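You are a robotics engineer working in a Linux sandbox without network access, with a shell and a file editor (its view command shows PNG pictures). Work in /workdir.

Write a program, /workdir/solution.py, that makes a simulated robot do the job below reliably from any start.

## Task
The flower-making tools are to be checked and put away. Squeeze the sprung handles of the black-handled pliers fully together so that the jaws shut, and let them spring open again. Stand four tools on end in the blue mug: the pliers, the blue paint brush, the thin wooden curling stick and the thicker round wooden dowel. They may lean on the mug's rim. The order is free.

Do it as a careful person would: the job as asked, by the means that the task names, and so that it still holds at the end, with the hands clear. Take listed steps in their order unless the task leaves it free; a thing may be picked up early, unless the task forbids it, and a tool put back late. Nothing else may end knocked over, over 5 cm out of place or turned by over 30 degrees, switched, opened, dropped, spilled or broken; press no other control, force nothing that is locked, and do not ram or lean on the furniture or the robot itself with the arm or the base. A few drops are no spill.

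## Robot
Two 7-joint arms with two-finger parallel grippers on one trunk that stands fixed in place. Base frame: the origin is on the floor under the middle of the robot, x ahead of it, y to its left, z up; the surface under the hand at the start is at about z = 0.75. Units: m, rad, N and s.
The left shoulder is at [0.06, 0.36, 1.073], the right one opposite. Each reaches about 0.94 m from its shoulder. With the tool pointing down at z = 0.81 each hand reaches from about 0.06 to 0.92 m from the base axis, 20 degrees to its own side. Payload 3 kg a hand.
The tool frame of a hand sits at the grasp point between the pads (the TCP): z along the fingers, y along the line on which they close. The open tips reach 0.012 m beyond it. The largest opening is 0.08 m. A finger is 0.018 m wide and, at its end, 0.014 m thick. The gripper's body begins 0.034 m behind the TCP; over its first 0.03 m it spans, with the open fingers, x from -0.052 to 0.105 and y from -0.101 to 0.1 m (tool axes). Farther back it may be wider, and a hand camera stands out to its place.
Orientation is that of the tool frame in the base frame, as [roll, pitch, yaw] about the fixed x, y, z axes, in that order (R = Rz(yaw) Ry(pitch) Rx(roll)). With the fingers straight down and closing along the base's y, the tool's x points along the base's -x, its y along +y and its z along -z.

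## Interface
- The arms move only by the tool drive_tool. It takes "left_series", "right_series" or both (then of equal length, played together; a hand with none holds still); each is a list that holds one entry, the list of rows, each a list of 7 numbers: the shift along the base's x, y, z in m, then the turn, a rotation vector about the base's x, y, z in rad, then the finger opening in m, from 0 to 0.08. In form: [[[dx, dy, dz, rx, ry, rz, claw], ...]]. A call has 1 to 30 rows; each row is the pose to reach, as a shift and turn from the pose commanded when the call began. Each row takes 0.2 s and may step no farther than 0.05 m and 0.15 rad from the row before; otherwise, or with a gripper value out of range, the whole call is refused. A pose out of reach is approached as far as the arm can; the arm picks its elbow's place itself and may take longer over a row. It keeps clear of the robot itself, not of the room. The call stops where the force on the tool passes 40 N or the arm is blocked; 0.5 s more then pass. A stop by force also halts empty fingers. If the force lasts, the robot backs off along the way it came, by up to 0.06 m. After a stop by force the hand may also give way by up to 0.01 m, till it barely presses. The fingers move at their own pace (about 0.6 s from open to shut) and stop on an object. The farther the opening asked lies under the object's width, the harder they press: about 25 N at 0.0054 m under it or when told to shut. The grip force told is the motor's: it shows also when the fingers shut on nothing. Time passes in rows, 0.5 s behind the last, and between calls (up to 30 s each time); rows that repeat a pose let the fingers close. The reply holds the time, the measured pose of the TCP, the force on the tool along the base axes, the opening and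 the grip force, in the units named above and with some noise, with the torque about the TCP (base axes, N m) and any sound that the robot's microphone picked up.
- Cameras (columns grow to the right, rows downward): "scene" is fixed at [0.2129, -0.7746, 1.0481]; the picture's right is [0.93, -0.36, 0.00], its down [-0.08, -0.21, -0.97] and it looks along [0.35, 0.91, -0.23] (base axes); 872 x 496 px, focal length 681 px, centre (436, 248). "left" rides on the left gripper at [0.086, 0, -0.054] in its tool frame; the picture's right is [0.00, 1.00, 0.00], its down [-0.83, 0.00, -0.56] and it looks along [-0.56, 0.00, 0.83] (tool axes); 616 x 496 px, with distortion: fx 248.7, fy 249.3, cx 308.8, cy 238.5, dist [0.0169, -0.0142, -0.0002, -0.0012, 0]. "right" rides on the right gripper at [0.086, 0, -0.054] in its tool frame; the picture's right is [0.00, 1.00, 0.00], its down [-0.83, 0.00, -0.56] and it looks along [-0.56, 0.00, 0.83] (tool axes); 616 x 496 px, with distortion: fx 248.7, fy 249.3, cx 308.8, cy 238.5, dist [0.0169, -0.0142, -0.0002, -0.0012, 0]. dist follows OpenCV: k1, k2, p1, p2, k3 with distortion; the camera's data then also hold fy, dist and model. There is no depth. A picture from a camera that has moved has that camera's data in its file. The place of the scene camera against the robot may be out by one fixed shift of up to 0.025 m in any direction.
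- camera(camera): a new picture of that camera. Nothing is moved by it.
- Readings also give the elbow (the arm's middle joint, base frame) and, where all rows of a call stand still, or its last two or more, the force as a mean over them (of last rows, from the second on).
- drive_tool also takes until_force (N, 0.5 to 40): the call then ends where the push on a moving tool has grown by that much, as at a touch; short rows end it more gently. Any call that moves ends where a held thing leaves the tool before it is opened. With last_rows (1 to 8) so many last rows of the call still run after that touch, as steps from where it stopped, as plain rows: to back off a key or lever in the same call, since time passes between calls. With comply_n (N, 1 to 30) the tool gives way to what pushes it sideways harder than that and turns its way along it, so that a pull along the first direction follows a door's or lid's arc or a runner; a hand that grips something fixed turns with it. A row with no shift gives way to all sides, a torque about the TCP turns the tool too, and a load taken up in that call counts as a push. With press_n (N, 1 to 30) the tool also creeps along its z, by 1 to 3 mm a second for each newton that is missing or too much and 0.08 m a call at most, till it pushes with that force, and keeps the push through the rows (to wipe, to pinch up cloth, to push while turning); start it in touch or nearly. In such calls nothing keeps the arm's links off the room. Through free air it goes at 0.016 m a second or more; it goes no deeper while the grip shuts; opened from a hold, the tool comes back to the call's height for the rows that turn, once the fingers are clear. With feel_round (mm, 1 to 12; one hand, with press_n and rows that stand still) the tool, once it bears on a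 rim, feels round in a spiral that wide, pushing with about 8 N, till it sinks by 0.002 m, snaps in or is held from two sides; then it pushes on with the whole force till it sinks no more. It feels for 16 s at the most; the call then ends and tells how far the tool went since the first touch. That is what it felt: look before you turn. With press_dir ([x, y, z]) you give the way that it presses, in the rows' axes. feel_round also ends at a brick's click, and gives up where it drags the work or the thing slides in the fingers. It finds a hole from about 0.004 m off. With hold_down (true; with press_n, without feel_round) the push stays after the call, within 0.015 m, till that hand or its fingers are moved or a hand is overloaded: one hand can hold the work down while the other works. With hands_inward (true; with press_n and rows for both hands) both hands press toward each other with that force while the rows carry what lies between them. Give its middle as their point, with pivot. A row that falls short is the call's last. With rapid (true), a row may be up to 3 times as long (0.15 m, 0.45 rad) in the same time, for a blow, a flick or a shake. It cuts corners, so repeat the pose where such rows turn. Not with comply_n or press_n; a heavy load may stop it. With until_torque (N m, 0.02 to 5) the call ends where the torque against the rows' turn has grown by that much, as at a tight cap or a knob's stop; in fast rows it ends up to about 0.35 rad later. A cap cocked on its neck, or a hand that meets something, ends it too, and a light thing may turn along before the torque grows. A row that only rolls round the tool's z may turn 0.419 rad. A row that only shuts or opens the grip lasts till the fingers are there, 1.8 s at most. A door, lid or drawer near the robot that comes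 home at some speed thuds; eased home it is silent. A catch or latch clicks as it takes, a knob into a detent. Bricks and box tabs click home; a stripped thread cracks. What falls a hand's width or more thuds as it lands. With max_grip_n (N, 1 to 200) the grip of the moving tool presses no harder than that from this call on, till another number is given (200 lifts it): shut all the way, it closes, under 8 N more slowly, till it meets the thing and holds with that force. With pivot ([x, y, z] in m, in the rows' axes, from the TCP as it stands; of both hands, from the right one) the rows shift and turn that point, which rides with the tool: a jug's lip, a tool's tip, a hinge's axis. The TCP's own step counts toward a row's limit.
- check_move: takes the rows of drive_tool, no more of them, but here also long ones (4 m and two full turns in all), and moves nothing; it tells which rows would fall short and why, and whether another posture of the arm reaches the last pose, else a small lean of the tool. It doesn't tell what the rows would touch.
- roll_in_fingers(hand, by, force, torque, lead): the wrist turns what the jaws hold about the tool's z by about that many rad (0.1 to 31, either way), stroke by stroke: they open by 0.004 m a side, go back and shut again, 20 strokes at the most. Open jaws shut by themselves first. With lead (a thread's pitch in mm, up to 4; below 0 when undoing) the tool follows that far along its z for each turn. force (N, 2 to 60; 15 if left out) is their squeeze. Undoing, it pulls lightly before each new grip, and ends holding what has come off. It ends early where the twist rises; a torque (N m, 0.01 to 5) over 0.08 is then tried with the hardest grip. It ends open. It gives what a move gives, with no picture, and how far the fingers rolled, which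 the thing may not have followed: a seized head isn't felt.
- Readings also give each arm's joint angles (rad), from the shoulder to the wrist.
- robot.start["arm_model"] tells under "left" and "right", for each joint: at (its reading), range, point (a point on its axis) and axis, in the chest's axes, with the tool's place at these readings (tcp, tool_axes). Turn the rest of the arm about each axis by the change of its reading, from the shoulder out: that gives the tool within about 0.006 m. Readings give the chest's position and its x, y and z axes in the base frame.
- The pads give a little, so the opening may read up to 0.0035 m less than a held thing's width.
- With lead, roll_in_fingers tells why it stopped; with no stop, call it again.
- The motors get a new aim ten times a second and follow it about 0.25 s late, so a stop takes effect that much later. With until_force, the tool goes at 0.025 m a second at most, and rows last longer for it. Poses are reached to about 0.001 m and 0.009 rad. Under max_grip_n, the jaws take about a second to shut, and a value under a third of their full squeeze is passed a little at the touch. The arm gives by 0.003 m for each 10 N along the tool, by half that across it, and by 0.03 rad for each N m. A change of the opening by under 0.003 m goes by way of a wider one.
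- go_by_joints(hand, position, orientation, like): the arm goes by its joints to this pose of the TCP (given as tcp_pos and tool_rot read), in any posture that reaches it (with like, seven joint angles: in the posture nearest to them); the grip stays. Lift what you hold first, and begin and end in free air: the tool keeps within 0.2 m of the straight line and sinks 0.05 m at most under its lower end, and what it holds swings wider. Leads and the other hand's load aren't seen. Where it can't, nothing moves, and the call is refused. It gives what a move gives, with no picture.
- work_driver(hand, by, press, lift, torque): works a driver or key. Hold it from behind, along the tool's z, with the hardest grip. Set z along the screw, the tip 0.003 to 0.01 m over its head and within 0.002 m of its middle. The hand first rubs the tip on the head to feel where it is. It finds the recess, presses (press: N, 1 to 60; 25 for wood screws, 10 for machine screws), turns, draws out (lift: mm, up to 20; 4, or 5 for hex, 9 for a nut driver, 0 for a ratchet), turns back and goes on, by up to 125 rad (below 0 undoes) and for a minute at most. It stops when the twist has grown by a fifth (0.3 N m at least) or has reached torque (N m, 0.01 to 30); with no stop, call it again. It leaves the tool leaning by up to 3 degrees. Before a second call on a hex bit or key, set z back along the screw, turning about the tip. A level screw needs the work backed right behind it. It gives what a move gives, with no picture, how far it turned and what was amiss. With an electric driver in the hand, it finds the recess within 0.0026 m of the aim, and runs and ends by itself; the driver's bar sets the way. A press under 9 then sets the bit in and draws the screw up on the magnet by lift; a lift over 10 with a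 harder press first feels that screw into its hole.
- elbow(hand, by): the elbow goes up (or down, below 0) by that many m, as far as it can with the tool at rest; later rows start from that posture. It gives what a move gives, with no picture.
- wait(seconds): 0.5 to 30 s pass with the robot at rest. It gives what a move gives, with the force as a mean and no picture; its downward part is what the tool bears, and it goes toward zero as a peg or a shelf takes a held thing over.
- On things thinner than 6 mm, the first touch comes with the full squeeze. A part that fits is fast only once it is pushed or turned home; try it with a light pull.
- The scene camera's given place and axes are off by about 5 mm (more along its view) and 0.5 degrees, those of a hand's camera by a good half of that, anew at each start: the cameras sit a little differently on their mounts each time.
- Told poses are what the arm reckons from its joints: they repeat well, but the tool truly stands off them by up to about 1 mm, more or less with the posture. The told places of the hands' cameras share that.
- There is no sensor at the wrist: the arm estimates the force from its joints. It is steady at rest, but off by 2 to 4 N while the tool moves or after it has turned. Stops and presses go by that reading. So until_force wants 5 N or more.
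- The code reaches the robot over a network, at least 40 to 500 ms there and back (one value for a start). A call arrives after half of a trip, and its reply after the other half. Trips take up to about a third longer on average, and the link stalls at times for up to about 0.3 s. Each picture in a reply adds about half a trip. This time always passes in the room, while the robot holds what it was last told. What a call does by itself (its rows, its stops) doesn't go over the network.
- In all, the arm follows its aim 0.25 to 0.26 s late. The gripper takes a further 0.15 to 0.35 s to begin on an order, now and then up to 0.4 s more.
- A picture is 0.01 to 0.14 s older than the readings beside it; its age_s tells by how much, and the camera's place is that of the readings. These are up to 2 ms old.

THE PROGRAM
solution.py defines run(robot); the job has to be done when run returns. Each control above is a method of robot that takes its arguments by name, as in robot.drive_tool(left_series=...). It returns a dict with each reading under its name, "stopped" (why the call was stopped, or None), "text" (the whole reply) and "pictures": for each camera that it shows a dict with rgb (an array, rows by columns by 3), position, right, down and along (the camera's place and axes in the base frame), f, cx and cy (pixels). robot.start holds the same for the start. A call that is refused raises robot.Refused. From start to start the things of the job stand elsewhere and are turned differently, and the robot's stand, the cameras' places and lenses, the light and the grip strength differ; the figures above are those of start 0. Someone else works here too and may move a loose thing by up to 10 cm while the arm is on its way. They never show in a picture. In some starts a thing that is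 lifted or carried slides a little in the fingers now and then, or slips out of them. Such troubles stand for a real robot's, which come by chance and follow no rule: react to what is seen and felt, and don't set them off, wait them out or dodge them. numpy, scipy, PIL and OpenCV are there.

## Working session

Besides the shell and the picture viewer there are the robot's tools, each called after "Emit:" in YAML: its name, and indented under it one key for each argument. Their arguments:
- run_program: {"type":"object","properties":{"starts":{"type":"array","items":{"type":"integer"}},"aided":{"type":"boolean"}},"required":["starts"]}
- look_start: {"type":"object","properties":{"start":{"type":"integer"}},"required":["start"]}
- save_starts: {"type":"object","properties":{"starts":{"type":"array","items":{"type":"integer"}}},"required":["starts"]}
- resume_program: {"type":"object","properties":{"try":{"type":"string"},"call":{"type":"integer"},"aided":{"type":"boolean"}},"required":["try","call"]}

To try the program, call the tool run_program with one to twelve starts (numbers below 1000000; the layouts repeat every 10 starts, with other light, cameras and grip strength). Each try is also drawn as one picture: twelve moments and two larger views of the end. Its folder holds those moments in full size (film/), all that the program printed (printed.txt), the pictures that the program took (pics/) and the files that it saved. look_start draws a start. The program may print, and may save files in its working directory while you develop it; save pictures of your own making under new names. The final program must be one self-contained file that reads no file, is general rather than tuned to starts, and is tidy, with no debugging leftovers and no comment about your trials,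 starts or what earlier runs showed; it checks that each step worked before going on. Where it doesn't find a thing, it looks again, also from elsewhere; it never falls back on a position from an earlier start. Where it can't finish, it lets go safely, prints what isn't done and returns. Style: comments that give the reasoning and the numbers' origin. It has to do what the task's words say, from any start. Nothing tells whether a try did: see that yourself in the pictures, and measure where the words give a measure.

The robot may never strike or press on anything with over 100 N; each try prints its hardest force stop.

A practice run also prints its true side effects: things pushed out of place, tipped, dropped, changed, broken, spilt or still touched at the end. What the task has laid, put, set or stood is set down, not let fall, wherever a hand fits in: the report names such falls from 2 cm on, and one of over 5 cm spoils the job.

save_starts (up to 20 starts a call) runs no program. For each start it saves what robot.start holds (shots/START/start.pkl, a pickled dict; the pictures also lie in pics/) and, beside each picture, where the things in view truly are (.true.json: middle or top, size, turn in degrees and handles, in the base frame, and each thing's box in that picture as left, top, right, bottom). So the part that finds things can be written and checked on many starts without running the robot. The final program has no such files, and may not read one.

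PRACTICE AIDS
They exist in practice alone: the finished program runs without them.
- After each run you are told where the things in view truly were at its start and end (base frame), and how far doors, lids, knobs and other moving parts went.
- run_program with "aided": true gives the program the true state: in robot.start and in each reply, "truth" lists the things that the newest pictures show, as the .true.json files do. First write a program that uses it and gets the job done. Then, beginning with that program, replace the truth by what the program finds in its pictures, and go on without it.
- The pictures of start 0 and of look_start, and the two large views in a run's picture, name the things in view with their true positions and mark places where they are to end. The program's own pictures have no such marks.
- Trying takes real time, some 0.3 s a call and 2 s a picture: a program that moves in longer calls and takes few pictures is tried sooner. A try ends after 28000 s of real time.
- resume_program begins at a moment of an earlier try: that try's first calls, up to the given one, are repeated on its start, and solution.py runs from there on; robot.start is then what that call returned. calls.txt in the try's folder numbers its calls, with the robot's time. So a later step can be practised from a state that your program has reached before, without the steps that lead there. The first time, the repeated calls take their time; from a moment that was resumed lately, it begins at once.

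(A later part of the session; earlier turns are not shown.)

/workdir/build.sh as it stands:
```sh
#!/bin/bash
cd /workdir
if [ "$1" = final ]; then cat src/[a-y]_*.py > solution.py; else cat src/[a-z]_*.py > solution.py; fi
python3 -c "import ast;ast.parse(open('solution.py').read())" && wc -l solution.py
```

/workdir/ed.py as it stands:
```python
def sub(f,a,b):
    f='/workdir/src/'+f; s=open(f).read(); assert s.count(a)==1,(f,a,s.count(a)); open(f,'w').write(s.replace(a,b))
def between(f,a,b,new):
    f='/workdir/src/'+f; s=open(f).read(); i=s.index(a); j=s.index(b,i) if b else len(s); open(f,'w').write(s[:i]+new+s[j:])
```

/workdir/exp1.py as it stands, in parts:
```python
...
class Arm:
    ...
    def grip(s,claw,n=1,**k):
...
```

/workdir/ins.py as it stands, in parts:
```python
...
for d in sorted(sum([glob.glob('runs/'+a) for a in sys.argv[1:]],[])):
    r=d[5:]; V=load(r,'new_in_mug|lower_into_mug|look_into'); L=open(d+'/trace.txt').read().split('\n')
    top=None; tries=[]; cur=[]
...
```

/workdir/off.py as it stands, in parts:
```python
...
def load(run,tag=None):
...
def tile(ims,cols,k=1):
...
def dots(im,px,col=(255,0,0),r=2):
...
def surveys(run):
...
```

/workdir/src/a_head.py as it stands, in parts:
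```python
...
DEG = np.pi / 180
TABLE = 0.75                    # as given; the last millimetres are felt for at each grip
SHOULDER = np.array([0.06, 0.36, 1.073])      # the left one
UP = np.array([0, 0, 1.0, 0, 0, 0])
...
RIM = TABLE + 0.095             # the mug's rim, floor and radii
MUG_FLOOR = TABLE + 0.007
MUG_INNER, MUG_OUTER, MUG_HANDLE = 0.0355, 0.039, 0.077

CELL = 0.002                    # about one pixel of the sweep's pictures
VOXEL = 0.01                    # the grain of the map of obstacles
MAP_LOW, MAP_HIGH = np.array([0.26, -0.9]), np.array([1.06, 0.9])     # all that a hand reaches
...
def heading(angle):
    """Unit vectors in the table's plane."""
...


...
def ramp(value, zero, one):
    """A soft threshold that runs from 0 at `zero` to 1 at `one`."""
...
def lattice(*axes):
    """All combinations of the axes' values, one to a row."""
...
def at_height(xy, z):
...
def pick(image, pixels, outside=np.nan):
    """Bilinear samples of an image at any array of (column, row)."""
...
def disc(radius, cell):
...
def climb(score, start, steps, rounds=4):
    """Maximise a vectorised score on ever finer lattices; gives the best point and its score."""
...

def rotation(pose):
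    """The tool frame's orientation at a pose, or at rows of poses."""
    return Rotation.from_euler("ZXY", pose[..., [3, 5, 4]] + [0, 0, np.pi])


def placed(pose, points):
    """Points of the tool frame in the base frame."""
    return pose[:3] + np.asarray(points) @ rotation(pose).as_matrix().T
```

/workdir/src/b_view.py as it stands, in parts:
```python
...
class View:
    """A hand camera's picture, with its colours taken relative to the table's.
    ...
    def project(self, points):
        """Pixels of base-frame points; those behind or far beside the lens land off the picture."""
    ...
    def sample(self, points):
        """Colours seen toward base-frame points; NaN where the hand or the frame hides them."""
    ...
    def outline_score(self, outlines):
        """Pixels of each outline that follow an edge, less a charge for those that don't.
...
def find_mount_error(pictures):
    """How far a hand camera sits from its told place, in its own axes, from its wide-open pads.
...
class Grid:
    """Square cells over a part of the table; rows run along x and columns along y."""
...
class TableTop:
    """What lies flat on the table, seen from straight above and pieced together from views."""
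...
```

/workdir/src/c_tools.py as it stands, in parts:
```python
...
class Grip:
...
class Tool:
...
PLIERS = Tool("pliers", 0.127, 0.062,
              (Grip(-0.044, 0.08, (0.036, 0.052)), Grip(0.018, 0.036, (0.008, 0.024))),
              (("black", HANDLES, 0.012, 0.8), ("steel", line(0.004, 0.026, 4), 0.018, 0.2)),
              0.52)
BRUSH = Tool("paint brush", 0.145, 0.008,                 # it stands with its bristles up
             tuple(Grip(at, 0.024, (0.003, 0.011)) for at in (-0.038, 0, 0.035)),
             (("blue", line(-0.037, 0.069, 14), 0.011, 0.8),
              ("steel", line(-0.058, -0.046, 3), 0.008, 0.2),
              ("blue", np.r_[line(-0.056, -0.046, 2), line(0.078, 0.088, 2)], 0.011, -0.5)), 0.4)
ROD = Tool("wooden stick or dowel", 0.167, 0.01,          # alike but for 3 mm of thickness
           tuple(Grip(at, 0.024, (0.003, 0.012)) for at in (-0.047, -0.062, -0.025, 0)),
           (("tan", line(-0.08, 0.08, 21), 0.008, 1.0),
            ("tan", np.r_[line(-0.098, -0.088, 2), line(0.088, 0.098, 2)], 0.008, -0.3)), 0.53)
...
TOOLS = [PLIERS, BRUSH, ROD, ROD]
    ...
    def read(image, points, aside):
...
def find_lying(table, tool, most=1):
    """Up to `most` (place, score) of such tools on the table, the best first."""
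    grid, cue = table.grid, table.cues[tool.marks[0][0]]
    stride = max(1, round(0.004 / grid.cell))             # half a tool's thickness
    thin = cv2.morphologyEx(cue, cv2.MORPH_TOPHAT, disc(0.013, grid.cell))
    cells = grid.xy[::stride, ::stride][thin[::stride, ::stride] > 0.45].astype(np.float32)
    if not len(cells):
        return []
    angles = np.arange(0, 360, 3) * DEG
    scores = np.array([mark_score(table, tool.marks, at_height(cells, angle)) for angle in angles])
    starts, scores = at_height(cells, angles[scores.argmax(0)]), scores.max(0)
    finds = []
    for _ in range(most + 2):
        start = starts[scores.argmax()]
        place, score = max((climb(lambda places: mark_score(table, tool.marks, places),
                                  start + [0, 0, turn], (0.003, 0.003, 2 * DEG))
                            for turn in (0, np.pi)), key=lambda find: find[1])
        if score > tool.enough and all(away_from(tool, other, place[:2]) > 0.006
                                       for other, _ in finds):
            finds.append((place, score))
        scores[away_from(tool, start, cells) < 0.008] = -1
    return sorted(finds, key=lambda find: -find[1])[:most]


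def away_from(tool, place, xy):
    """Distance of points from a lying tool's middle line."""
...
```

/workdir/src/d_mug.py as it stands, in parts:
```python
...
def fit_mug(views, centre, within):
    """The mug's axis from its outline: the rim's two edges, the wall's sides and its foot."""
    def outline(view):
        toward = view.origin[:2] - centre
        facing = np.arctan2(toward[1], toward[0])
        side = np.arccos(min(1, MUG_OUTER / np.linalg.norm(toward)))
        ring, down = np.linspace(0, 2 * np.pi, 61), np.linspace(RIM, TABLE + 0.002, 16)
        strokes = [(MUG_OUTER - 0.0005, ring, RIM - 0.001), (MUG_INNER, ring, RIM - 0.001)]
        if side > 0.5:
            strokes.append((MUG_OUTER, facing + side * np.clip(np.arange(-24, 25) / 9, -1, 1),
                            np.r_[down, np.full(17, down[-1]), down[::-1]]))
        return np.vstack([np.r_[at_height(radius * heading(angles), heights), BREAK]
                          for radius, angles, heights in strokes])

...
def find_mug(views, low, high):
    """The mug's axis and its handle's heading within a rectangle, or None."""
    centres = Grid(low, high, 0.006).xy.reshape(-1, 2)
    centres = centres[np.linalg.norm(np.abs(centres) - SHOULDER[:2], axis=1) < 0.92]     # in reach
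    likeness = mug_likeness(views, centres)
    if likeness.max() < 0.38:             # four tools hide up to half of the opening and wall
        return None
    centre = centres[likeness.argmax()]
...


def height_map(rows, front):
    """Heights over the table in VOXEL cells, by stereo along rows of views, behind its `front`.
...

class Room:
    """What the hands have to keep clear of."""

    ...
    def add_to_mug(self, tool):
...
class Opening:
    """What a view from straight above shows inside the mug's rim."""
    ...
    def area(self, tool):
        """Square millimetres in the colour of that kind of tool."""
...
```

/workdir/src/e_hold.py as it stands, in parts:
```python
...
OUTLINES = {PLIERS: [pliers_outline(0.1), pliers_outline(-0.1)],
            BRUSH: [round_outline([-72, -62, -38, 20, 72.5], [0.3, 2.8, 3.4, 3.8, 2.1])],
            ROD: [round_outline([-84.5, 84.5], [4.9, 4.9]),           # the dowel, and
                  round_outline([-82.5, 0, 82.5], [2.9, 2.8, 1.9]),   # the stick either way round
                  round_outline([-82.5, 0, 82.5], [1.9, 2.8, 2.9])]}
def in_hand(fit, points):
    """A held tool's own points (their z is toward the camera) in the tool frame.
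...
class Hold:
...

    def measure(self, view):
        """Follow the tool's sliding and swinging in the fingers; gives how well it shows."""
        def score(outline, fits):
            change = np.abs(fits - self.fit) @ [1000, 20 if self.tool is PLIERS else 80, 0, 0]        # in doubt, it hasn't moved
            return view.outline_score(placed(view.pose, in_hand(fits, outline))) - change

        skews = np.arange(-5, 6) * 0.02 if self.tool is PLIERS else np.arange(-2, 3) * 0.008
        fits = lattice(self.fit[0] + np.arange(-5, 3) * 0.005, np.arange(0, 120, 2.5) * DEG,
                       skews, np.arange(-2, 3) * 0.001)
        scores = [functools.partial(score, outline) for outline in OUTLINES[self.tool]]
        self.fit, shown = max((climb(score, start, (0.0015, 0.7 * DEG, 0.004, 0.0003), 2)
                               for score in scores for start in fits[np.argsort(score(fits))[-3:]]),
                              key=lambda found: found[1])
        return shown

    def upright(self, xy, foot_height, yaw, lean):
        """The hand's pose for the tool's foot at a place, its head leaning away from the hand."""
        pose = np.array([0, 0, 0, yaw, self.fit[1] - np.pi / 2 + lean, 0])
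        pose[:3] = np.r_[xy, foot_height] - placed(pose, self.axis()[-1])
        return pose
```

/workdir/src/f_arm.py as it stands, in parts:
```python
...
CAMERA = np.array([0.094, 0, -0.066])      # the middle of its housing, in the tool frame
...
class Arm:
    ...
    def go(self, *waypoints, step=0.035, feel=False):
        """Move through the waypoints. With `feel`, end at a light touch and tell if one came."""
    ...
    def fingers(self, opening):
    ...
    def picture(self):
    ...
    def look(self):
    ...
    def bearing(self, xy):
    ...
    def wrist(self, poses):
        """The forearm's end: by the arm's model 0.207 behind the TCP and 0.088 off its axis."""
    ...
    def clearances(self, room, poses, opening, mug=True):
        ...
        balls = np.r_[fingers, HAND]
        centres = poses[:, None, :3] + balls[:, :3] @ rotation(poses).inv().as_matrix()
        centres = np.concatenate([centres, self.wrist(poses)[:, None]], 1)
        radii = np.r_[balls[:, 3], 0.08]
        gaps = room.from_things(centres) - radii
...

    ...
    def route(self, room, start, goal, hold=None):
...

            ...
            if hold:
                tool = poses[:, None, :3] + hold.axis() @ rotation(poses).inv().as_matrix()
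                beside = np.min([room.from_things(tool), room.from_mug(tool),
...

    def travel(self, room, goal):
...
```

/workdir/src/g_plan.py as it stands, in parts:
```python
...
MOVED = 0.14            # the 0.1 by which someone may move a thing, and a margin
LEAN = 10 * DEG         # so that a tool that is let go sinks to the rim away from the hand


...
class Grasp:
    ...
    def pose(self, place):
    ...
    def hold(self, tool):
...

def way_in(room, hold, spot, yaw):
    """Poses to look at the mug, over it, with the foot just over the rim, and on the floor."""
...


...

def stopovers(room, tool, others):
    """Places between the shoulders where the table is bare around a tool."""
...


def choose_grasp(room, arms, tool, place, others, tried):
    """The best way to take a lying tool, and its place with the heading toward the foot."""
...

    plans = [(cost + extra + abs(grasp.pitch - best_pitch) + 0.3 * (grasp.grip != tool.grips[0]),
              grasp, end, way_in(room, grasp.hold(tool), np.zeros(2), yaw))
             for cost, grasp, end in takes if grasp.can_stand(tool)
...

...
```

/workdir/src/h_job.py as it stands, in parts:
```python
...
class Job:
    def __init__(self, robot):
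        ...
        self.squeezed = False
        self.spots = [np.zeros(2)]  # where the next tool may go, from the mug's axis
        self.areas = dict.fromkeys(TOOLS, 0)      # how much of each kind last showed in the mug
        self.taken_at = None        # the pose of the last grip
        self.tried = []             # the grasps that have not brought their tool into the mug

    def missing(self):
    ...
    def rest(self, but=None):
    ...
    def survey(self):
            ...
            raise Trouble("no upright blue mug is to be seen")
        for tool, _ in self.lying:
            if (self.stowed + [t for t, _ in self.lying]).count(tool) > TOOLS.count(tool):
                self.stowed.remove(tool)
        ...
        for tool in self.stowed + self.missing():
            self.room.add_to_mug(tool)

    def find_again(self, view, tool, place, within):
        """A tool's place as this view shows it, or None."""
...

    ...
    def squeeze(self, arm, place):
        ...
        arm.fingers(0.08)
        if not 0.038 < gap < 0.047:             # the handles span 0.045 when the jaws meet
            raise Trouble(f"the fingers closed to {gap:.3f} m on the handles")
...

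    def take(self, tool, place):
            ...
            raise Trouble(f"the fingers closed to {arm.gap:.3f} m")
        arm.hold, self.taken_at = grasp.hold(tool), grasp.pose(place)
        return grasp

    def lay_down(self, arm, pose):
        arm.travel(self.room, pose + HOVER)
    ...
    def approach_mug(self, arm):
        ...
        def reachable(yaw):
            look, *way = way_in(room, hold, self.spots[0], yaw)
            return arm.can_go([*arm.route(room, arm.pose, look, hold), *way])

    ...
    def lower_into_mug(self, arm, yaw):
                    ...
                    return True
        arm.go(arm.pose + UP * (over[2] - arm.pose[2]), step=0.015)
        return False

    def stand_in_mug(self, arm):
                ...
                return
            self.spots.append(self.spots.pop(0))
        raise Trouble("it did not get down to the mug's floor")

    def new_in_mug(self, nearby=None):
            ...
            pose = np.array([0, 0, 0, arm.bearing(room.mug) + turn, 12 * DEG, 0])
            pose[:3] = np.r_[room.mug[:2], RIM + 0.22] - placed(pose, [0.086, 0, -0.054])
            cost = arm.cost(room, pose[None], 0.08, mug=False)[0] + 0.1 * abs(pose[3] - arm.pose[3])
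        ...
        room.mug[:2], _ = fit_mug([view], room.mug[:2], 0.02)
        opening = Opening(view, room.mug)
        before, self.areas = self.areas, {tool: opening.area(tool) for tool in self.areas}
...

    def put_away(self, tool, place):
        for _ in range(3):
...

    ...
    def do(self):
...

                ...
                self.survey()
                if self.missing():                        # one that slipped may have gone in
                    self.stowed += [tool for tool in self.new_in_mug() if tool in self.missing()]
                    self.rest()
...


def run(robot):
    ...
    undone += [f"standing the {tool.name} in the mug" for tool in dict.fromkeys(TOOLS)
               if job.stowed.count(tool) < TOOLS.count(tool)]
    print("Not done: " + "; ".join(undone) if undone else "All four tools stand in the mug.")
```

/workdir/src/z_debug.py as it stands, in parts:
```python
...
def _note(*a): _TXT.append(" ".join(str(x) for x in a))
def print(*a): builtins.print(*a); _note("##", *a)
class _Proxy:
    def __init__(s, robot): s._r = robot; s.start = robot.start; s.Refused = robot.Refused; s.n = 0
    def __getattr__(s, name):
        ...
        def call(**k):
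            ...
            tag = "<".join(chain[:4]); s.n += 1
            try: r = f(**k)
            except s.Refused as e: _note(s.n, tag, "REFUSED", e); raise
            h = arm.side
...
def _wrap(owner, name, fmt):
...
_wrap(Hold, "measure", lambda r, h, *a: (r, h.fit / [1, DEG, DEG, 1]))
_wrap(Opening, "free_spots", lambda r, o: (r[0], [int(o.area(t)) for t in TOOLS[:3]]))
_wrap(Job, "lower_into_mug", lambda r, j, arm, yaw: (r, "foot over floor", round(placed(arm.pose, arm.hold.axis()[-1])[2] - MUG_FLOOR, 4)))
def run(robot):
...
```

```bash
cd /workdir && cp -r src src_012 && grep -h "fingers<squeeze" runs/010*/trace.txt runs/012*/trace.txt | grep -oE "gap 0.04[0-9]* [0-9.]+" | sort | tr '\n' ';' | sed 's/gap //g'; cat > /tmp/p.py <<'E'
from ed import *
sub('a_head.py','''def rotation(pose):''','''def from_shoulders(xy):
    """Distance from the nearer shoulder; a hand that points down reaches 0.8, a tilted one 0.93."""
    return np.linalg.norm(np.abs(xy) - SHOULDER[:2], axis=-1)


def rotation(pose):''')
sub('d_mug.py','''    centres = centres[np.linalg.norm(np.abs(centres) - SHOULDER[:2], axis=1) < 0.92]     # in reach
''','''    centres = centres[from_shoulders(centres) < 0.93]
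''')
sub('c_tools.py','''    if not len(cells):
        return []
''','''    cells = cells[from_shoulders(cells) < 0.93]
    if not len(cells):
        return []
''')
sub('c_tools.py','''              (Grip(-0.044, 0.08, (0.036, 0.052)), Grip(0.018, 0.036, (0.008, 0.024))),
''','''              (Grip(-0.044, 0.08, (0.036, 0.052)), Grip(0.018, 0.036, (0.008, 0.024)),
               Grip(0.04, 0.036, (0.006, 0.02))),
''')
sub('c_tools.py','for at in (-0.038, 0, 0.035))','for at in (-0.038, 0, 0.03, 0.058))')
sub('d_mug.py','side = np.arccos(min(1, MUG_OUTER / np.linalg.norm(toward)))','side = np.arccos(MUG_OUTER / max(MUG_OUTER, np.linalg.norm(toward)))')
between('d_mug.py','class Room:',None,'''class Contents:
    """What is in the mug, as it shows from straight above."""

    EYE = 0.22          # the camera's height over the rim, at which the fingers clear the rods

    def __init__(self):
        self.grid = Grid([-0.0405] * 2, [0.041] * 2, 0.001)       # about the axis, at the rim
        self.radius = np.linalg.norm(self.grid.xy, axis=-1)
        self.taken = self.radius > MUG_OUTER
        self.areas = {tool: np.zeros(2) for tool in TOOLS}
        self.tallest = 0                # how far its tools may stand over the rim

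    def allow_for(self, tool):
        self.tallest = max(self.tallest, MUG_FLOOR + tool.length - RIM)

    def see(self, view, mug):
        """Note which parts of the opening are taken; gives the kinds that show more than before."""
        xy, radius = self.grid.xy, self.radius
        inside, floor = radius < 0.037, radius < 0.023
        lip = inside & (radius > 0.032)
        wall = inside & ~lip & ~floor                     # it mirrors the table's colour, faintly
        colours = np.nan_to_num(view.sample(at_height(mug[:2] + xy, RIM)))
        light, red, blue = np.moveaxis(colours - np.median(colours[lip], 0), -1, 0)
        masks = {PLIERS: inside & (radius > 0.026) & (light < -1.3),     # the floor may be as dark
                 BRUSH: (radius < 0.034) & (blue - red > 0.3),
                 ROD: inside & (red - blue > 0.3 + 0.2 * wall) & (light > -0.55)}
        # The pliers' handles meet near the middle, and their jaws reach on beyond it.
        spokes = self.grid.read(masks[PLIERS].astype(np.float32), 0.028 * xy / radius[..., None])
        beyond = -xy[masks[PLIERS]].sum(0)
        jaws = (radius < 0.014) & (xy @ beyond > 0.9 * radius * np.linalg.norm(beyond))
        self.taken = (~inside | np.any(list(masks.values()), 0) | jaws
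                      | (radius < 0.028) & (spokes > 0.5) | floor & (red - blue > 0.3))
        before = self.areas
        self.areas = {tool: np.array([np.sum(mask & lip), np.sum(mask)])
                      for tool, mask in masks.items()}
        # Even the thin stick covers 25 square millimetres of the lip or, if upright, 50 within it.
        return [tool for tool in masks if np.any(self.areas[tool] - before[tool] > [12, 30])]

    def shown_at(self, offsets, depths):
        """Where points under the rim's plane show in it."""
        return offsets * self.EYE / (self.EYE + depths)

    def block(self, offset, depth):
        """Note a place where a foot has met something."""
        self.taken |= np.linalg.norm(self.grid.xy - self.shown_at(offset, depth), axis=-1) < 0.003

    def free_spot(self, tool, yaw):
        """Where a leaning tool best passes the rim's plane, and the room it has on its way down."""
        spots = self.grid.xy[self.radius < (0.01 if tool is PLIERS else 0.024)]
        depths = np.linspace(0, RIM - MUG_FLOOR, 7)[:, None]
        ways = spots[:, None] - depths * np.tan(LEAN) * heading(yaw)
        free = ndimage.distance_transform_edt(~self.taken) * self.grid.cell
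        room = np.minimum(self.grid.read(free, self.shown_at(ways, depths)),
                          MUG_INNER - 0.002 - np.linalg.norm(ways, axis=-1))
        best = np.argmax(room.min(1) + 0.3 * room.mean(1))
        return spots[best], room[best].min()


class Room:
    """What the hands have to keep clear of."""

    def __init__(self, rows, table, mug, contents, lying):
        self.table, self.mug, self.contents = table, mug, contents
        self.front = table.grid.xy[np.argmax(table.bare.mean(1) > 0.5), 0, 0]
        cells = Grid(MAP_LOW + VOXEL / 2, MAP_HIGH, VOXEL).xy
        heights = height_map(rows, self.front)
        # The mug is kept as a shape of its own, since it may be moved.
        heights[self.from_mug(at_height(cells, RIM - 0.04)) < 0.035] = 0
        # A tool that lies along the row of views matches itself at any shift.
        for tool, place in lying:
            heights[(away_from(tool, place, cells) < tool.width / 2 + 0.02) & (heights < 0.07)] = 0
        # Stereo misses things' far sides, so their heights spread over table that was never seen.
        hidden = table.grid.read(table.bare, cells) < 0.5
        spread = cv2.dilate(heights, disc(0.03, VOXEL))
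        heights = np.maximum(heights, 0.7 * spread * hidden)
        air = (np.arange(40) + 0.5) * VOXEL > heights[..., None]
        self.distances = (ndimage.distance_transform_edt(air) - 0.5) * VOXEL
        # A tool that falls on bare table in reach can be picked up again. Among other things that
        # is doubtful, and off the table it is lost. It bounces by about half its length.
        loss = 1 - table.bare * (from_shoulders(table.grid.xy) < 0.8)
        loss += table.grid.xy[..., 0] < self.front
        self.losses = cv2.GaussianBlur(loss, (0, 0), 0.05 / table.grid.cell)

    def risk(self, xy):
        """How bad it is if a tool falls there, from 0 to 2."""
        return self.table.grid.read(self.losses, xy, outside=2.0)

    def from_mug(self, points):
        over = points[..., 2] - RIM
        axis, loop = (np.linalg.norm(points[..., :2] - self.mug[:2] - out * heading(self.mug[2]),
                                     axis=-1) for out in (0, MUG_HANDLE - 0.018))
        return np.minimum(np.hypot(*np.maximum([axis - MUG_OUTER, over], 0)),
                          np.hypot(*np.maximum([loop - 0.018, over + 0.01], 0)))

    def from_contents(self, points):
        """A rod that stands slantwise across the mug leans out 0.03 past its rim."""
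        over, axis = points[..., 2] - RIM, np.linalg.norm(points[..., :2] - self.mug[:2], axis=-1)
        tallest = self.contents.tallest
        beside = axis - MUG_INNER - 0.03 * ramp(np.minimum(over, tallest), 0, 0.045)
        return np.hypot(*np.maximum([beside, over - tallest], 0))

    def from_things(self, points):
        index = (points - np.r_[MAP_LOW, TABLE]) / VOXEL - 0.5
        return ndimage.map_coordinates(self.distances, np.moveaxis(index, -1, 0), order=1,
                                       mode="nearest")

''')
sub('a_head.py','''MUG_INNER, MUG_OUTER, MUG_HANDLE = 0.0355, 0.039, 0.077
''','''MUG_INNER, MUG_OUTER, MUG_HANDLE = 0.0355, 0.039, 0.077
LEAN = 10 * DEG                 # a tool that is let go like this sinks to the rim off the hand
''')
sub('g_plan.py','''LEAN = 10 * DEG         # so that a tool that is let go sinks to the rim away from the hand
''','')
between('g_plan.py','def way_in(','def stopovers(','''def way_in(room, hold, yaw):
    """Poses to look at the mug, upright beside and over it, just over the rim, and on the floor."""
    forward, mug = heading(yaw), room.mug[:2]
    spot = mug + room.contents.free_spot(hold.tool, yaw)[0]
    top, bottom = (spot + (height - RIM) * np.tan(LEAN) * forward
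                   for height in (RIM + 0.012, MUG_FLOOR))
    # The camera sees the whole mug only from farther back. A step aside takes the tool out of its
    # way; should the tool slip there, it topples past the mug and not against it.
    aside = min((0.085 * heading(yaw + turn) for turn in (-np.pi / 2, np.pi / 2)),
                key=lambda step: room.risk(mug + step - np.outer([0, 0.13], forward)).sum())
    high = RIM + 0.02 + room.contents.tallest
    return np.array([np.r_[mug + aside - 0.09 * forward, RIM + 0.14, yaw, -10 * DEG, 0],
                     hold.upright(mug + aside, high, yaw), hold.upright(top, high, yaw),
                     hold.upright(top, RIM + 0.012, yaw), hold.upright(bottom, MUG_FLOOR, yaw)])


def mug_yaws(room, arm, hold):
    """The (cost, yaw) at which an arm can stand a held tool in the mug, the best first."""
    options = []
    for turn in np.arange(-135, 136, 15) * DEG:
        yaw = arm.bearing(room.mug) + turn
        poses = way_in(room, hold, yaw)
        cost = arm.cost(room, poses, hold.grip.opening, mug=False).max() + 0.1 * abs(turn)
        cost += ramp(room.from_mug(placed(poses[-1], CAMERA)), 0.04, 0.02)     # mind the handle
        cost += 0.4 * ramp(room.contents.free_spot(hold.tool, yaw)[1], 0.009, 0.003)
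        # A slipping tool lands under the hand or, once upright, its own length ahead of it.
        cost += 1.5 * room.risk(poses[:3, :2] + np.outer([-0.04, 0.09, 0.14], heading(yaw))).mean()
        options.append((cost, yaw))
    return sorted(option for option in options if np.isfinite(option[0]))


''')
sub('g_plan.py','way_in(room, grasp.hold(tool), np.zeros(2), yaw)','way_in(room, grasp.hold(tool), yaw)')
sub('e_hold.py','def upright(self, xy, foot_height, yaw, lean):','def upright(self, xy, foot_height, yaw):')
sub('e_hold.py','np.pi / 2 + lean, 0]','np.pi / 2 + LEAN, 0]')
between('e_hold.py','    def measure(','    def upright(','''    def measure(self, view):
        """Follow the tool's sliding and swinging in the fingers. In doubt, it hasn't moved."""
        def score(outline, fits):
            change = np.abs(fits - self.fit) @ [1000, 20 if self.tool is PLIERS else 80, 0, 0]
            return view.outline_score(placed(view.pose, in_hand(fits, outline))) - change

        # The pads line a straight tool up, but not the pliers' curved handles.
        skews = np.arange(-5, 6) * 0.02 if self.tool is PLIERS else np.arange(-2, 3) * 0.008
        fits = lattice(self.fit[0] + np.arange(-5, 3) * 0.005, np.arange(0, 120, 2.5) * DEG,
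                       skews, np.arange(-2, 3) * 0.001)
        scores = [functools.partial(score, outline) for outline in OUTLINES[self.tool]]
        fit, shown = max((climb(score, start, (0.0015, 0.7 * DEG, 0.004, 0.0003), 2)
                          for score in scores for start in fits[np.argsort(score(fits))[-3:]]),
                         key=lambda found: found[1])
        if shown > 60:                  # pixels of outline; a tool in plain sight has 200 or more
            self.fit = fit
        return shown

''')
sub('h_job.py','''        self.spots = [np.zeros(2)]  # where the next tool may go, from the mug's axis
        self.areas = dict.fromkeys(TOOLS, 0)      # how much of each kind last showed in the mug
''','''        self.contents = Contents()
''')
between('h_job.py','''        for tool, _ in self.lying:
            if (self.stowed''','    def find_again','''        for tool in self.missing():
            self.contents.allow_for(tool)
        self.room = Room(rows, table, mug, self.contents, self.lying)

''')
s=open('src/h_job.py').read().replace('hold, self.spots[0], yaw','hold, yaw'); open('src/h_job.py','w').write(s)
sub('h_job.py','''        _, over, entry, _ = way_in(room, hold, yaw)
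        arm.travel(room, over)
        arm.go(entry, step=0.02)
        hold.measure(arm.look())
        _, over, entry, floor = way_in(room, hold, yaw)
''','''        arm.go(*way_in(room, hold, yaw)[1:4], step=0.025)
        hold.measure(arm.look())
        over, entry, floor = way_in(room, hold, yaw)[2:]
''')
sub('h_job.py','''        arm.go(arm.pose + UP * (over[2] - arm.pose[2]), step=0.015)
''','''        foot = placed(arm.pose, hold.axis()[-1])
        self.contents.block(foot[:2] - room.mug[:2], RIM - foot[2])
        arm.go(entry, over, step=0.015)
''')
sub('h_job.py','''            self.spots.append(self.spots.pop(0))
''','')
sub('h_job.py','RIM + 0.22]','RIM + Contents.EYE]')
between('h_job.py','        opening = Opening(view, room.mug)','    def put_away','''        return self.contents.see(view, room.mug)

''')
sub('h_job.py','self.room.add_to_mug(tool)','self.contents.allow_for(tool)')
sub('h_job.py','''        arm.hold, self.taken_at = grasp.hold(tool), grasp.pose(place)
''','''        arm.hold, self.taken_at = grasp.hold(tool), grasp.pose(place)
        if tool in self.stowed and tool not in self.missing():       # it had come out of the mug
            self.stowed.remove(tool)
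''')
sub('h_job.py','''                if self.missing():                        # one that slipped may have gone in
''','''                if self.missing() or self.lying and self.stowed:     # one that slipped may be in
''')
sub('z_debug.py','''_wrap(Opening, "free_spots", lambda r, o: (r[0], [int(o.area(t)) for t in TOOLS[:3]]))''','''_wrap(Contents, "see", lambda r, o, *a: ([t.name for t in r], [o.areas[t].tolist() for t in TOOLS[:3]]))''')
sub('z_debug.py','''(r, "foot over floor",''','''(r, round(yaw / DEG), j.contents.free_spot(arm.hold.tool, yaw), "foot over floor",''')
E
python3 /tmp/p.py; cat /tmp/t6.py
```

```text
0.0443 38.4;0.0444 27.9;0.0444 33.1;0.0444 38.9;0.0444 41.6;0.0445 31.0;0.0445 33.6;0.0446 22.8;0.0446 37.3;0.0446 37.9;0.0447 20.7;0.0447 20.9;0.0447 22.5;0.0447 28.7;0.0447 34.9;0.0447 38.9;0.0448 28.9;0.0448 32.0;0.0449 19.8;0.045 23.2;exec(open('/workdir/off.py').read())
class R:
    start=pickle.load(open('/workdir/shots/0/start.pkl','rb'))
Arm.can_go=lambda s,w: True
for s in range(10):
    V=[v for v in load_old(f'004_start{s}',s) if v.tag=='sweep']
    T={}
    for v in V: T.update(v.truth)
    tab=TableTop(V,Grid(MAP_LOW,MAP_HIGH,CELL)); room=Room([V[:5],V[5:]],tab,find_mug(V,MAP_LOW,MAP_HIGH),[])
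    arms=[Arm(R,h) for h in('left','right')]
    for a in arms: a.pose=a.rest.copy()
    L=[(t,true_place(T,n)) for t,n in zip(TOOLS,('black-handled pliers','blue paint brush','wooden curling stick','long wooden dowel'))]
    while L:
        t,p=L.pop(0); t0=time.time()
        try:
            g,e=choose_grasp(room,arms,t,p,L,[]); P=g.pose(e)[None]; y=mug_yaws(room,g.arm,g.hold(t))[:1]
            print(s,t.name[:6],g.arm.side,g.grip.at,g.backward,round(g.pitch/DEG),round(g.roll/DEG),g.stopover,'strain',g.arm.strain(P),'clr',g.arm.clearances(room,P,g.grip.opening),[(round(float(c),2),round((a-g.arm.bearing(room.mug))/DEG)) for c,a in y],f'{time.time()-t0:.1f}s')
        except Trouble as e: print(s,t.name,e)
        room.add_to_mug(t)
```

```bash
cd /workdir && cat > /tmp/p.py <<'E'
from ed import *
sub('a_head.py','''    """Points of the tool frame in the base frame."""
    return pose[:3] + np.asarray(points) @ rotation(pose).as_matrix().T
''','''    """Points of the tool frame in the base frame, at a pose or at each of several."""
    origin = pose[:3] if pose.ndim == 1 else pose[:, None, :3]
    return origin + np.asarray(points) @ rotation(pose).inv().as_matrix()
''')
sub('f_arm.py','''        centres = poses[:, None, :3] + balls[:, :3] @ rotation(poses).inv().as_matrix()
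        centres = np.concatenate([centres, self.wrist(poses)[:, None]], 1)
''','''        centres = np.concatenate([placed(poses, balls[:, :3]), self.wrist(poses)[:, None]], 1)
''')
sub('f_arm.py','poses[:, None, :3] + hold.axis() @ rotation(poses).inv().as_matrix()','placed(poses, hold.axis())')
sub('g_plan.py','''        cost += 0.4 * ramp(room.contents''','''        cost += 3 * ramp(room.from_things(placed(poses[:2], hold.axis())).min(), 0.05, 0.01)
        cost += 0.4 * ramp(room.contents''')
sub('h_job.py','''               if job.stowed.count(tool) < TOOLS.count(tool)]''','''               if job.stowed.count(tool) < TOOLS.count(tool) or tool in dict(job.lying)]''')
sub('h_job.py','0.038 < gap < 0.047:  ','0.038 < gap < 0.0458: ')
E
python3 /tmp/p.py; cat > plan.py <<'E'
from off import *
Arm.can_go=lambda s,w: True
for d in sorted(sum([glob.glob('runs/'+a) for a in sys.argv[1:]],[])):
    r=d[5:]; f=f'/tmp/room_{r}.pkl'
    rows=surveys(r)[0]; V=sum(rows,[])
    tab=TableTop(V,Grid(MAP_LOW,MAP_HIGH,CELL))
    L=[(t,p) for t in dict.fromkeys(TOOLS) for p,_ in find_lying(tab,t,TOOLS.count(t))]
    room=Room(rows,tab,find_mug(V,MAP_LOW,MAP_HIGH),Contents(),L)
    arms=[Arm(FakeRobot,h) for h in('left','right')]
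    for a in arms: a.pose=a.rest.copy()
    print(r,room.mug[:2],round(room.front,3))
    while L:
        t,p=L.pop(0); t0=time.time()
        try:
            g,e=choose_grasp(room,arms,t,p,L,[]); P=g.pose(e)[None]; y=mug_yaws(room,g.arm,g.hold(t))[:1]
            print('  ',t.name[:6],g.arm.side,g.grip.at,round(g.pitch/DEG),g.stopover if g.stopover is not None else [(round(float(c),2),round(a/DEG),room.risk(way_in(room,g.hold(t),a)[:3,:2]+np.outer([-0.04,0.09,0.14],heading(a))).round(1)) for c,a in y],f'{time.time()-t0:.1f}s')
        except Trouble as e: print('  ',t.name,e)
        room.contents.allow_for(t)
E
python3 plan.py '012*' | sed 's/array//; s/, dtype=float32//'
```

```text
(no output)
```

```bash
cd /workdir && cat > tops.py <<'E'
from off import *
ims=[]
for d in sorted(sum([glob.glob('runs/'+a) for a in sys.argv[1:]],[])):
    r=d[5:]; C=Contents(); out=[]
    for v in load(r,'new_in_mug'):
        m,_=fit_mug([v],v.origin[:2],0.025); new=C.see(v,m); out.append(''.join('PBR'[TOOLS.index(t)] for t in new) or '-')
        im=pick(v.picture['rgb'],v.project(at_height(m+Grid([-0.0405]*2,[0.0414]*2,0.0005).xy,RIM)),0); im=np.ascontiguousarray((255*(im/255)**0.6).astype(np.uint8))
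        cs,_=cv2.findContours(cv2.resize(C.taken.astype(np.uint8),None,fx=2,fy=2),cv2.RETR_LIST,1); cv2.drawContours(im,cs,-1,(255,0,0),1)
        for yaw,col in((np.pi/2,(0,255,0)),(-np.pi/2,(255,255,0))):
            s,room=C.free_spot(ROD,yaw); e=C.shown_at(s-0.088*np.tan(LEAN)*heading(yaw),0.088); px=((np.array([s,e])+0.0405)/0.0005)[:,::-1]
            cv2.polylines(im,[px.astype(np.int32)],0,col,2); dots(im,px[1],col,3)
        if len(out)<4: ims.append(im)
    print(r,out)
tile(ims,9)
E
python3 tops.py '012*'
```

```text
012_start18 ['B', 'R', 'BR']
012_start20 ['P', 'PB', 'R', 'R']
012_start21 ['P', 'PB', 'R', 'R', 'PR']
012_start22 ['P', 'B', 'PBR', 'BR', 'R']
012_start23 ['P', 'PB', 'R', 'R', '-']
012_start24 ['P', 'B', 'PR', 'R']
012_start25 ['P', 'B', 'R', 'R']
012_start26 ['P', 'PB', 'R', 'R']
012_start27 ['P', 'PB', 'R', 'R']
012_start29 ['P', 'B', 'R', 'PR']
```

View /tmp/m.png

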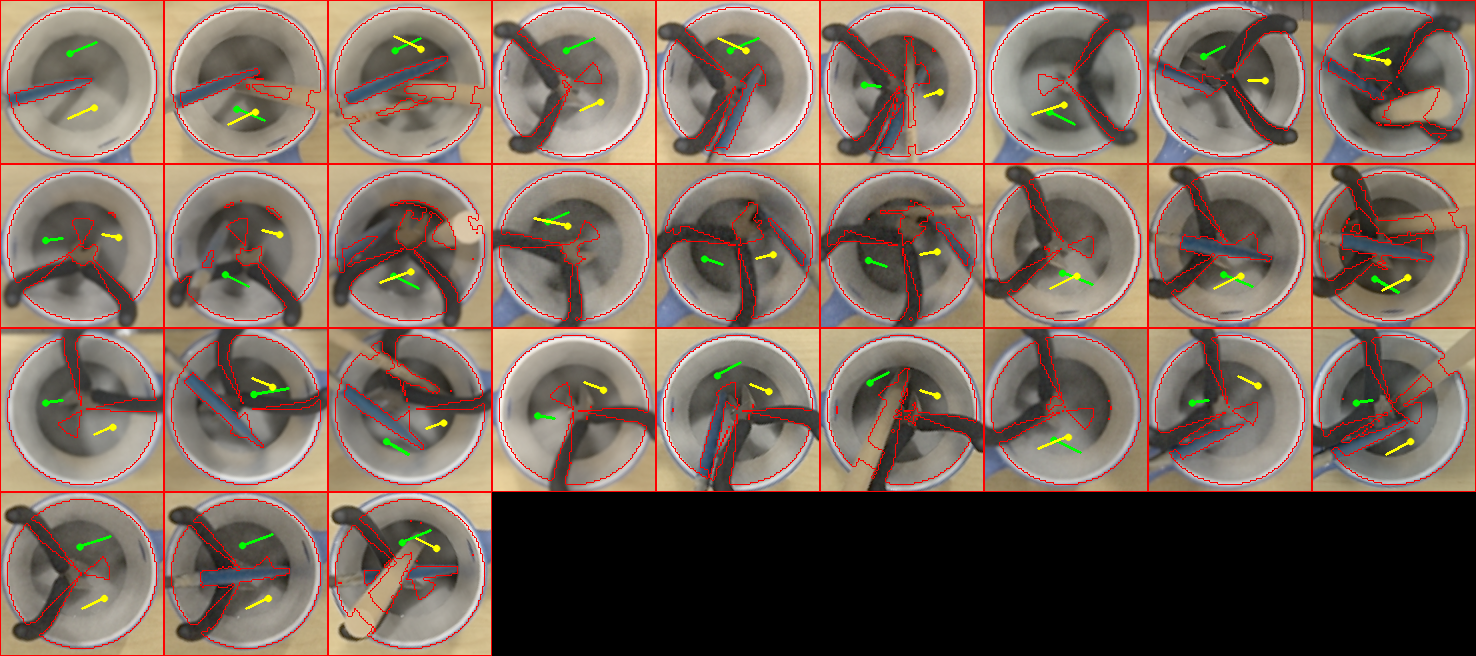

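```bash
cd /workdir && python3 - <<'E'
from ed import *
sub('d_mug.py','''        self.taken = (~inside | np.any(list(masks.values()), 0) | jaws
                      | (radius < 0.028) & (spokes > 0.5) | floor & (red - blue > 0.3))
''','''        seen = ndimage.binary_opening(np.any([*masks.values(), floor & (red - blue > 0.27)], 0))
        self.taken = ~inside | seen | jaws | (radius < 0.028) & (spokes > 0.5)
''')
E
python3 plan.py '012*' > /tmp/o.txt 2>&1; echo rc $?; sed 's/array//; s/, dtype=float32//' /tmp/o.txt
```

```text
rc 137bash:  4238 Killed                     python3 plan.py '012*' > /tmp/o.txt 2>&1
```

```bash
cd /workdir && free -m | head -2; cat /sys/fs/cgroup/memory.max; cat >> off.py <<'E'
def survey_at(run,n=0,count=14):
    E=[e for e in pickle.load(open(f'/workdir/runs/{run}/log.pkl','rb')) if 'sweep' in e['tag'] and e['n']>=n][:count]; rows=[]
    for i in range(0,len(E),7):
        P=[dict(e['picture'],rgb=cv2.imdecode(e['picture']['png'],1)) for e in E[i:i+7]]; err=find_mount_error(P)
        r=[View(p,e['pose'],e['gap'],err) for p,e in zip(P,E[i:i+7])]
        for v,e in zip(r,E[i:i+7]): v.n=e['n']; v.truth={x['name']:x for x in e['truth'] or []}
        rows.append(sorted(r,key=lambda v:v.origin[1]))
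    return rows
E
sed -i 's/surveys(r)\[0\]/survey_at(r)/' plan.py; python3 plan.py '012*' > /tmp/o.txt 2>&1; echo rc $?; sed 's/array//; s/, dtype=float32//' /tmp/o.txt
```

```text
               total        used        free      shared  buff/cache   available
Mem:            3984         245        3841          13          43        3739
rc 0
012_start18 [ 0.694 -0.037] 0.45
   pliers right -0.044 30 [(0.23, 87, ([0.1, 0.1, 0.1]))] 0.5s
   paint  left 0 0 [0.63  0.32  1.571] 0.7s
   wooden left -0.047 40 [(0.16, -77, ([0. , 0. , 0.1]))] 2.1s
   wooden right -0.047 30 [(0.21, 87, ([0.1, 0.1, 0. ]))] 1.3s
012_start20 [ 0.635 -0.103] 0.404
   pliers left -0.044 30 [(0.13, -99, ([0., 0., 0.]))] 0.5s
   paint  left -0.038 40 [(0.13, -99, ([0., 0., 0.]))] 0.9s
   wooden left -0.047 40 [(0.12, -84, ([0., 0., 0.]))] 1.4s
   wooden left -0.047 40 [(0.12, -84, ([0., 0., 0.]))] 1.9s
012_start21 [ 0.442 -0.129] 0.404
   pliers right 0.018 40 [0.584 0.08  2.094] 0.7s
   paint  left -0.038 20 [(1.14, 8, ([1.9, 0.1, 0.1]))] 1.1s
   wooden right 0 0 [ 0.544 -0.4    3.665] 1.0s
   wooden left -0.047 40 [(0.59, -82, ([0. , 0. , 0.2]))] 3.0s
012_start22 [ 0.687 -0.206] 0.404
   pliers left -0.044 20 [(0.19, -87, ([0., 0., 0.]))] 0.6s
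   paint  right -0.038 40 [(0.18, 104, ([0., 0., 0.]))] 1.0s
   wooden right -0.047 20 [(0.23, -46, ([0. , 0. , 0.2]))] 2.0s
   wooden right -0.047 30 [(0.18, 104, ([0., 0., 0.]))] 2.7s
012_start23 [ 0.631 -0.343] 0.356
   pliers left -0.044 30 [(0.8, -51, ([0. , 0.1, 0.1]))] 0.9s
   paint  right -0.038 30 [(0.19, 92, ([0., 0., 0.]))] 1.3s
   wooden right -0.047 40 [(0.19, 92, ([0., 0., 0.]))] 2.4s
   wooden right -0.047 40 [(0.19, 92, ([0., 0., 0.]))] 1.8s
012_start24 [ 0.567 -0.127] 0.404
   pliers left -0.044 30 [(0.15, -104, ([0.1, 0. , 0. ]))] 0.9s
   paint  left -0.038 40 [(0.15, -104, ([0.1, 0. , 0. ]))] 1.2s
   wooden right -0.047 30 [(0.22, 100, ([0. , 0.1, 0.1]))] 1.9s
   wooden left -0.047 30 [(0.15, -104, ([0.1, 0. , 0. ]))] 1.8s
012_start25 [ 0.451 -0.219] 0.4
   pliers right -0.044 30 [(0.6, -55, ([0.4, 0. , 0. ]))] 0.8s
   paint  left 0 0 [0.54  0.2   2.094] 1.2s
   wooden left -0.047 40 [(0.4, -86, ([0. , 0. , 0.2]))] 1.6s
   wooden right -0.062 20 [(0.81, 80, ([0. , 0. , 0.1]))] 1.0s
012_start26 [0.618 0.077] 0.406
   pliers left -0.044 20 [(0.24, -102, ([0.1, 0.1, 0. ]))] 0.7s
   paint  right 0 0 [ 0.506 -0.16   3.665] 0.5s
   wooden right -0.047 40 [(0.2, 98, ([0. , 0.1, 0.1]))] 1.6s
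   wooden left -0.047 40 [(0.18, -87, ([0.1, 0.1, 0. ]))] 1.9s
012_start27 [ 0.424 -0.21 ] 0.356
   pliers left -0.044 20 [(0.59, -102, ([0. , 0. , 0.5]))] 0.7s
   paint  left -0.038 40 [(0.44, -102, ([0. , 0. , 0.5]))] 0.9s
   wooden right -0.047 40 [(0.72, -53, ([0.3, 0. , 0. ]))] 2.6s
   wooden left -0.047 40 [(0.4, -87, ([0. , 0. , 0.1]))] 2.0s
012_start29 [0.677 0.004] 0.452
   pliers left -0.044 30 [(0.16, -90, ([0. , 0.1, 0. ]))] 1.0s
   paint  left -0.038 40 [(0.15, -90, ([0. , 0.1, 0. ]))] 1.4s
   wooden right -0.025 0 [ 0.672 -0.4    4.712] 1.1s
   wooden left -0.047 30 [(0.15, -90, ([0. , 0.1, 0. ]))] 2.1scat: /sys/fs/cgroup/memory.max: No such file or directory
```

```bash
cd /workdir && python3 - <<'E'
from ed import *
sub('g_plan.py',"cost += 1.5 * room.risk(poses[:3, :2] + np.outer([-0.04, 0.09, 0.14], heading(yaw))).mean()","cost += room.risk(poses[:3, :2] + np.outer([-0.04, 0.09, 0.14], heading(yaw))).sum()")
sub('z_debug.py','''            try: r = f(**k)
''','''            if name == "drive_tool": _inject(arm, k, s.n)
            try: r = f(**k)
''')
sub('z_debug.py','''class _Proxy:''','''def _inject(arm, k, n): pass
class _Proxy:''')
E
cat > inj_slip.py <<'E'

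_S = dict(rng=None, hold=None, left=0, count={})
def _inject(arm, k, n):
    if _S["rng"] is None: _S["rng"] = np.random.default_rng(int(abs(np.sum(arm.posture) + arm.pose.sum()) * 1e6))
    if not arm.hold or arm.opening: return
    t = arm.hold.tool
    if arm.hold is not _S["hold"]:
        _S["hold"] = arm.hold
        _S["left"] = _S["rng"].uniform(0.15, 0.85) if _S["count"].get(t, 0) < TOOLS.count(t) else 1e9
    rows = k[arm.side + "_series"][0]; p = np.zeros(3)
    for i, r in enumerate(rows):
        _S["left"] -= np.linalg.norm(r[:3] - p); p = np.array(r[:3])
        if _S["left"] < 0:
            _S["left"] = 1e9; _S["count"][t] = _S["count"].get(t, 0) + 1
            i = min(i, 22)
            while len(rows) < i + 8: rows.append(list(rows[-1]))
            for q in rows[i:i + 3]: q[6] = 0.08 if arm.gap > 0.03 else arm.gap + 0.006
            _note("## INJ", n, np.round(arm.pose[:3] + p, 2)); break
E
./build.sh; cat inj_slip.py >> solution.py
```

```text
1319 solution.py
```

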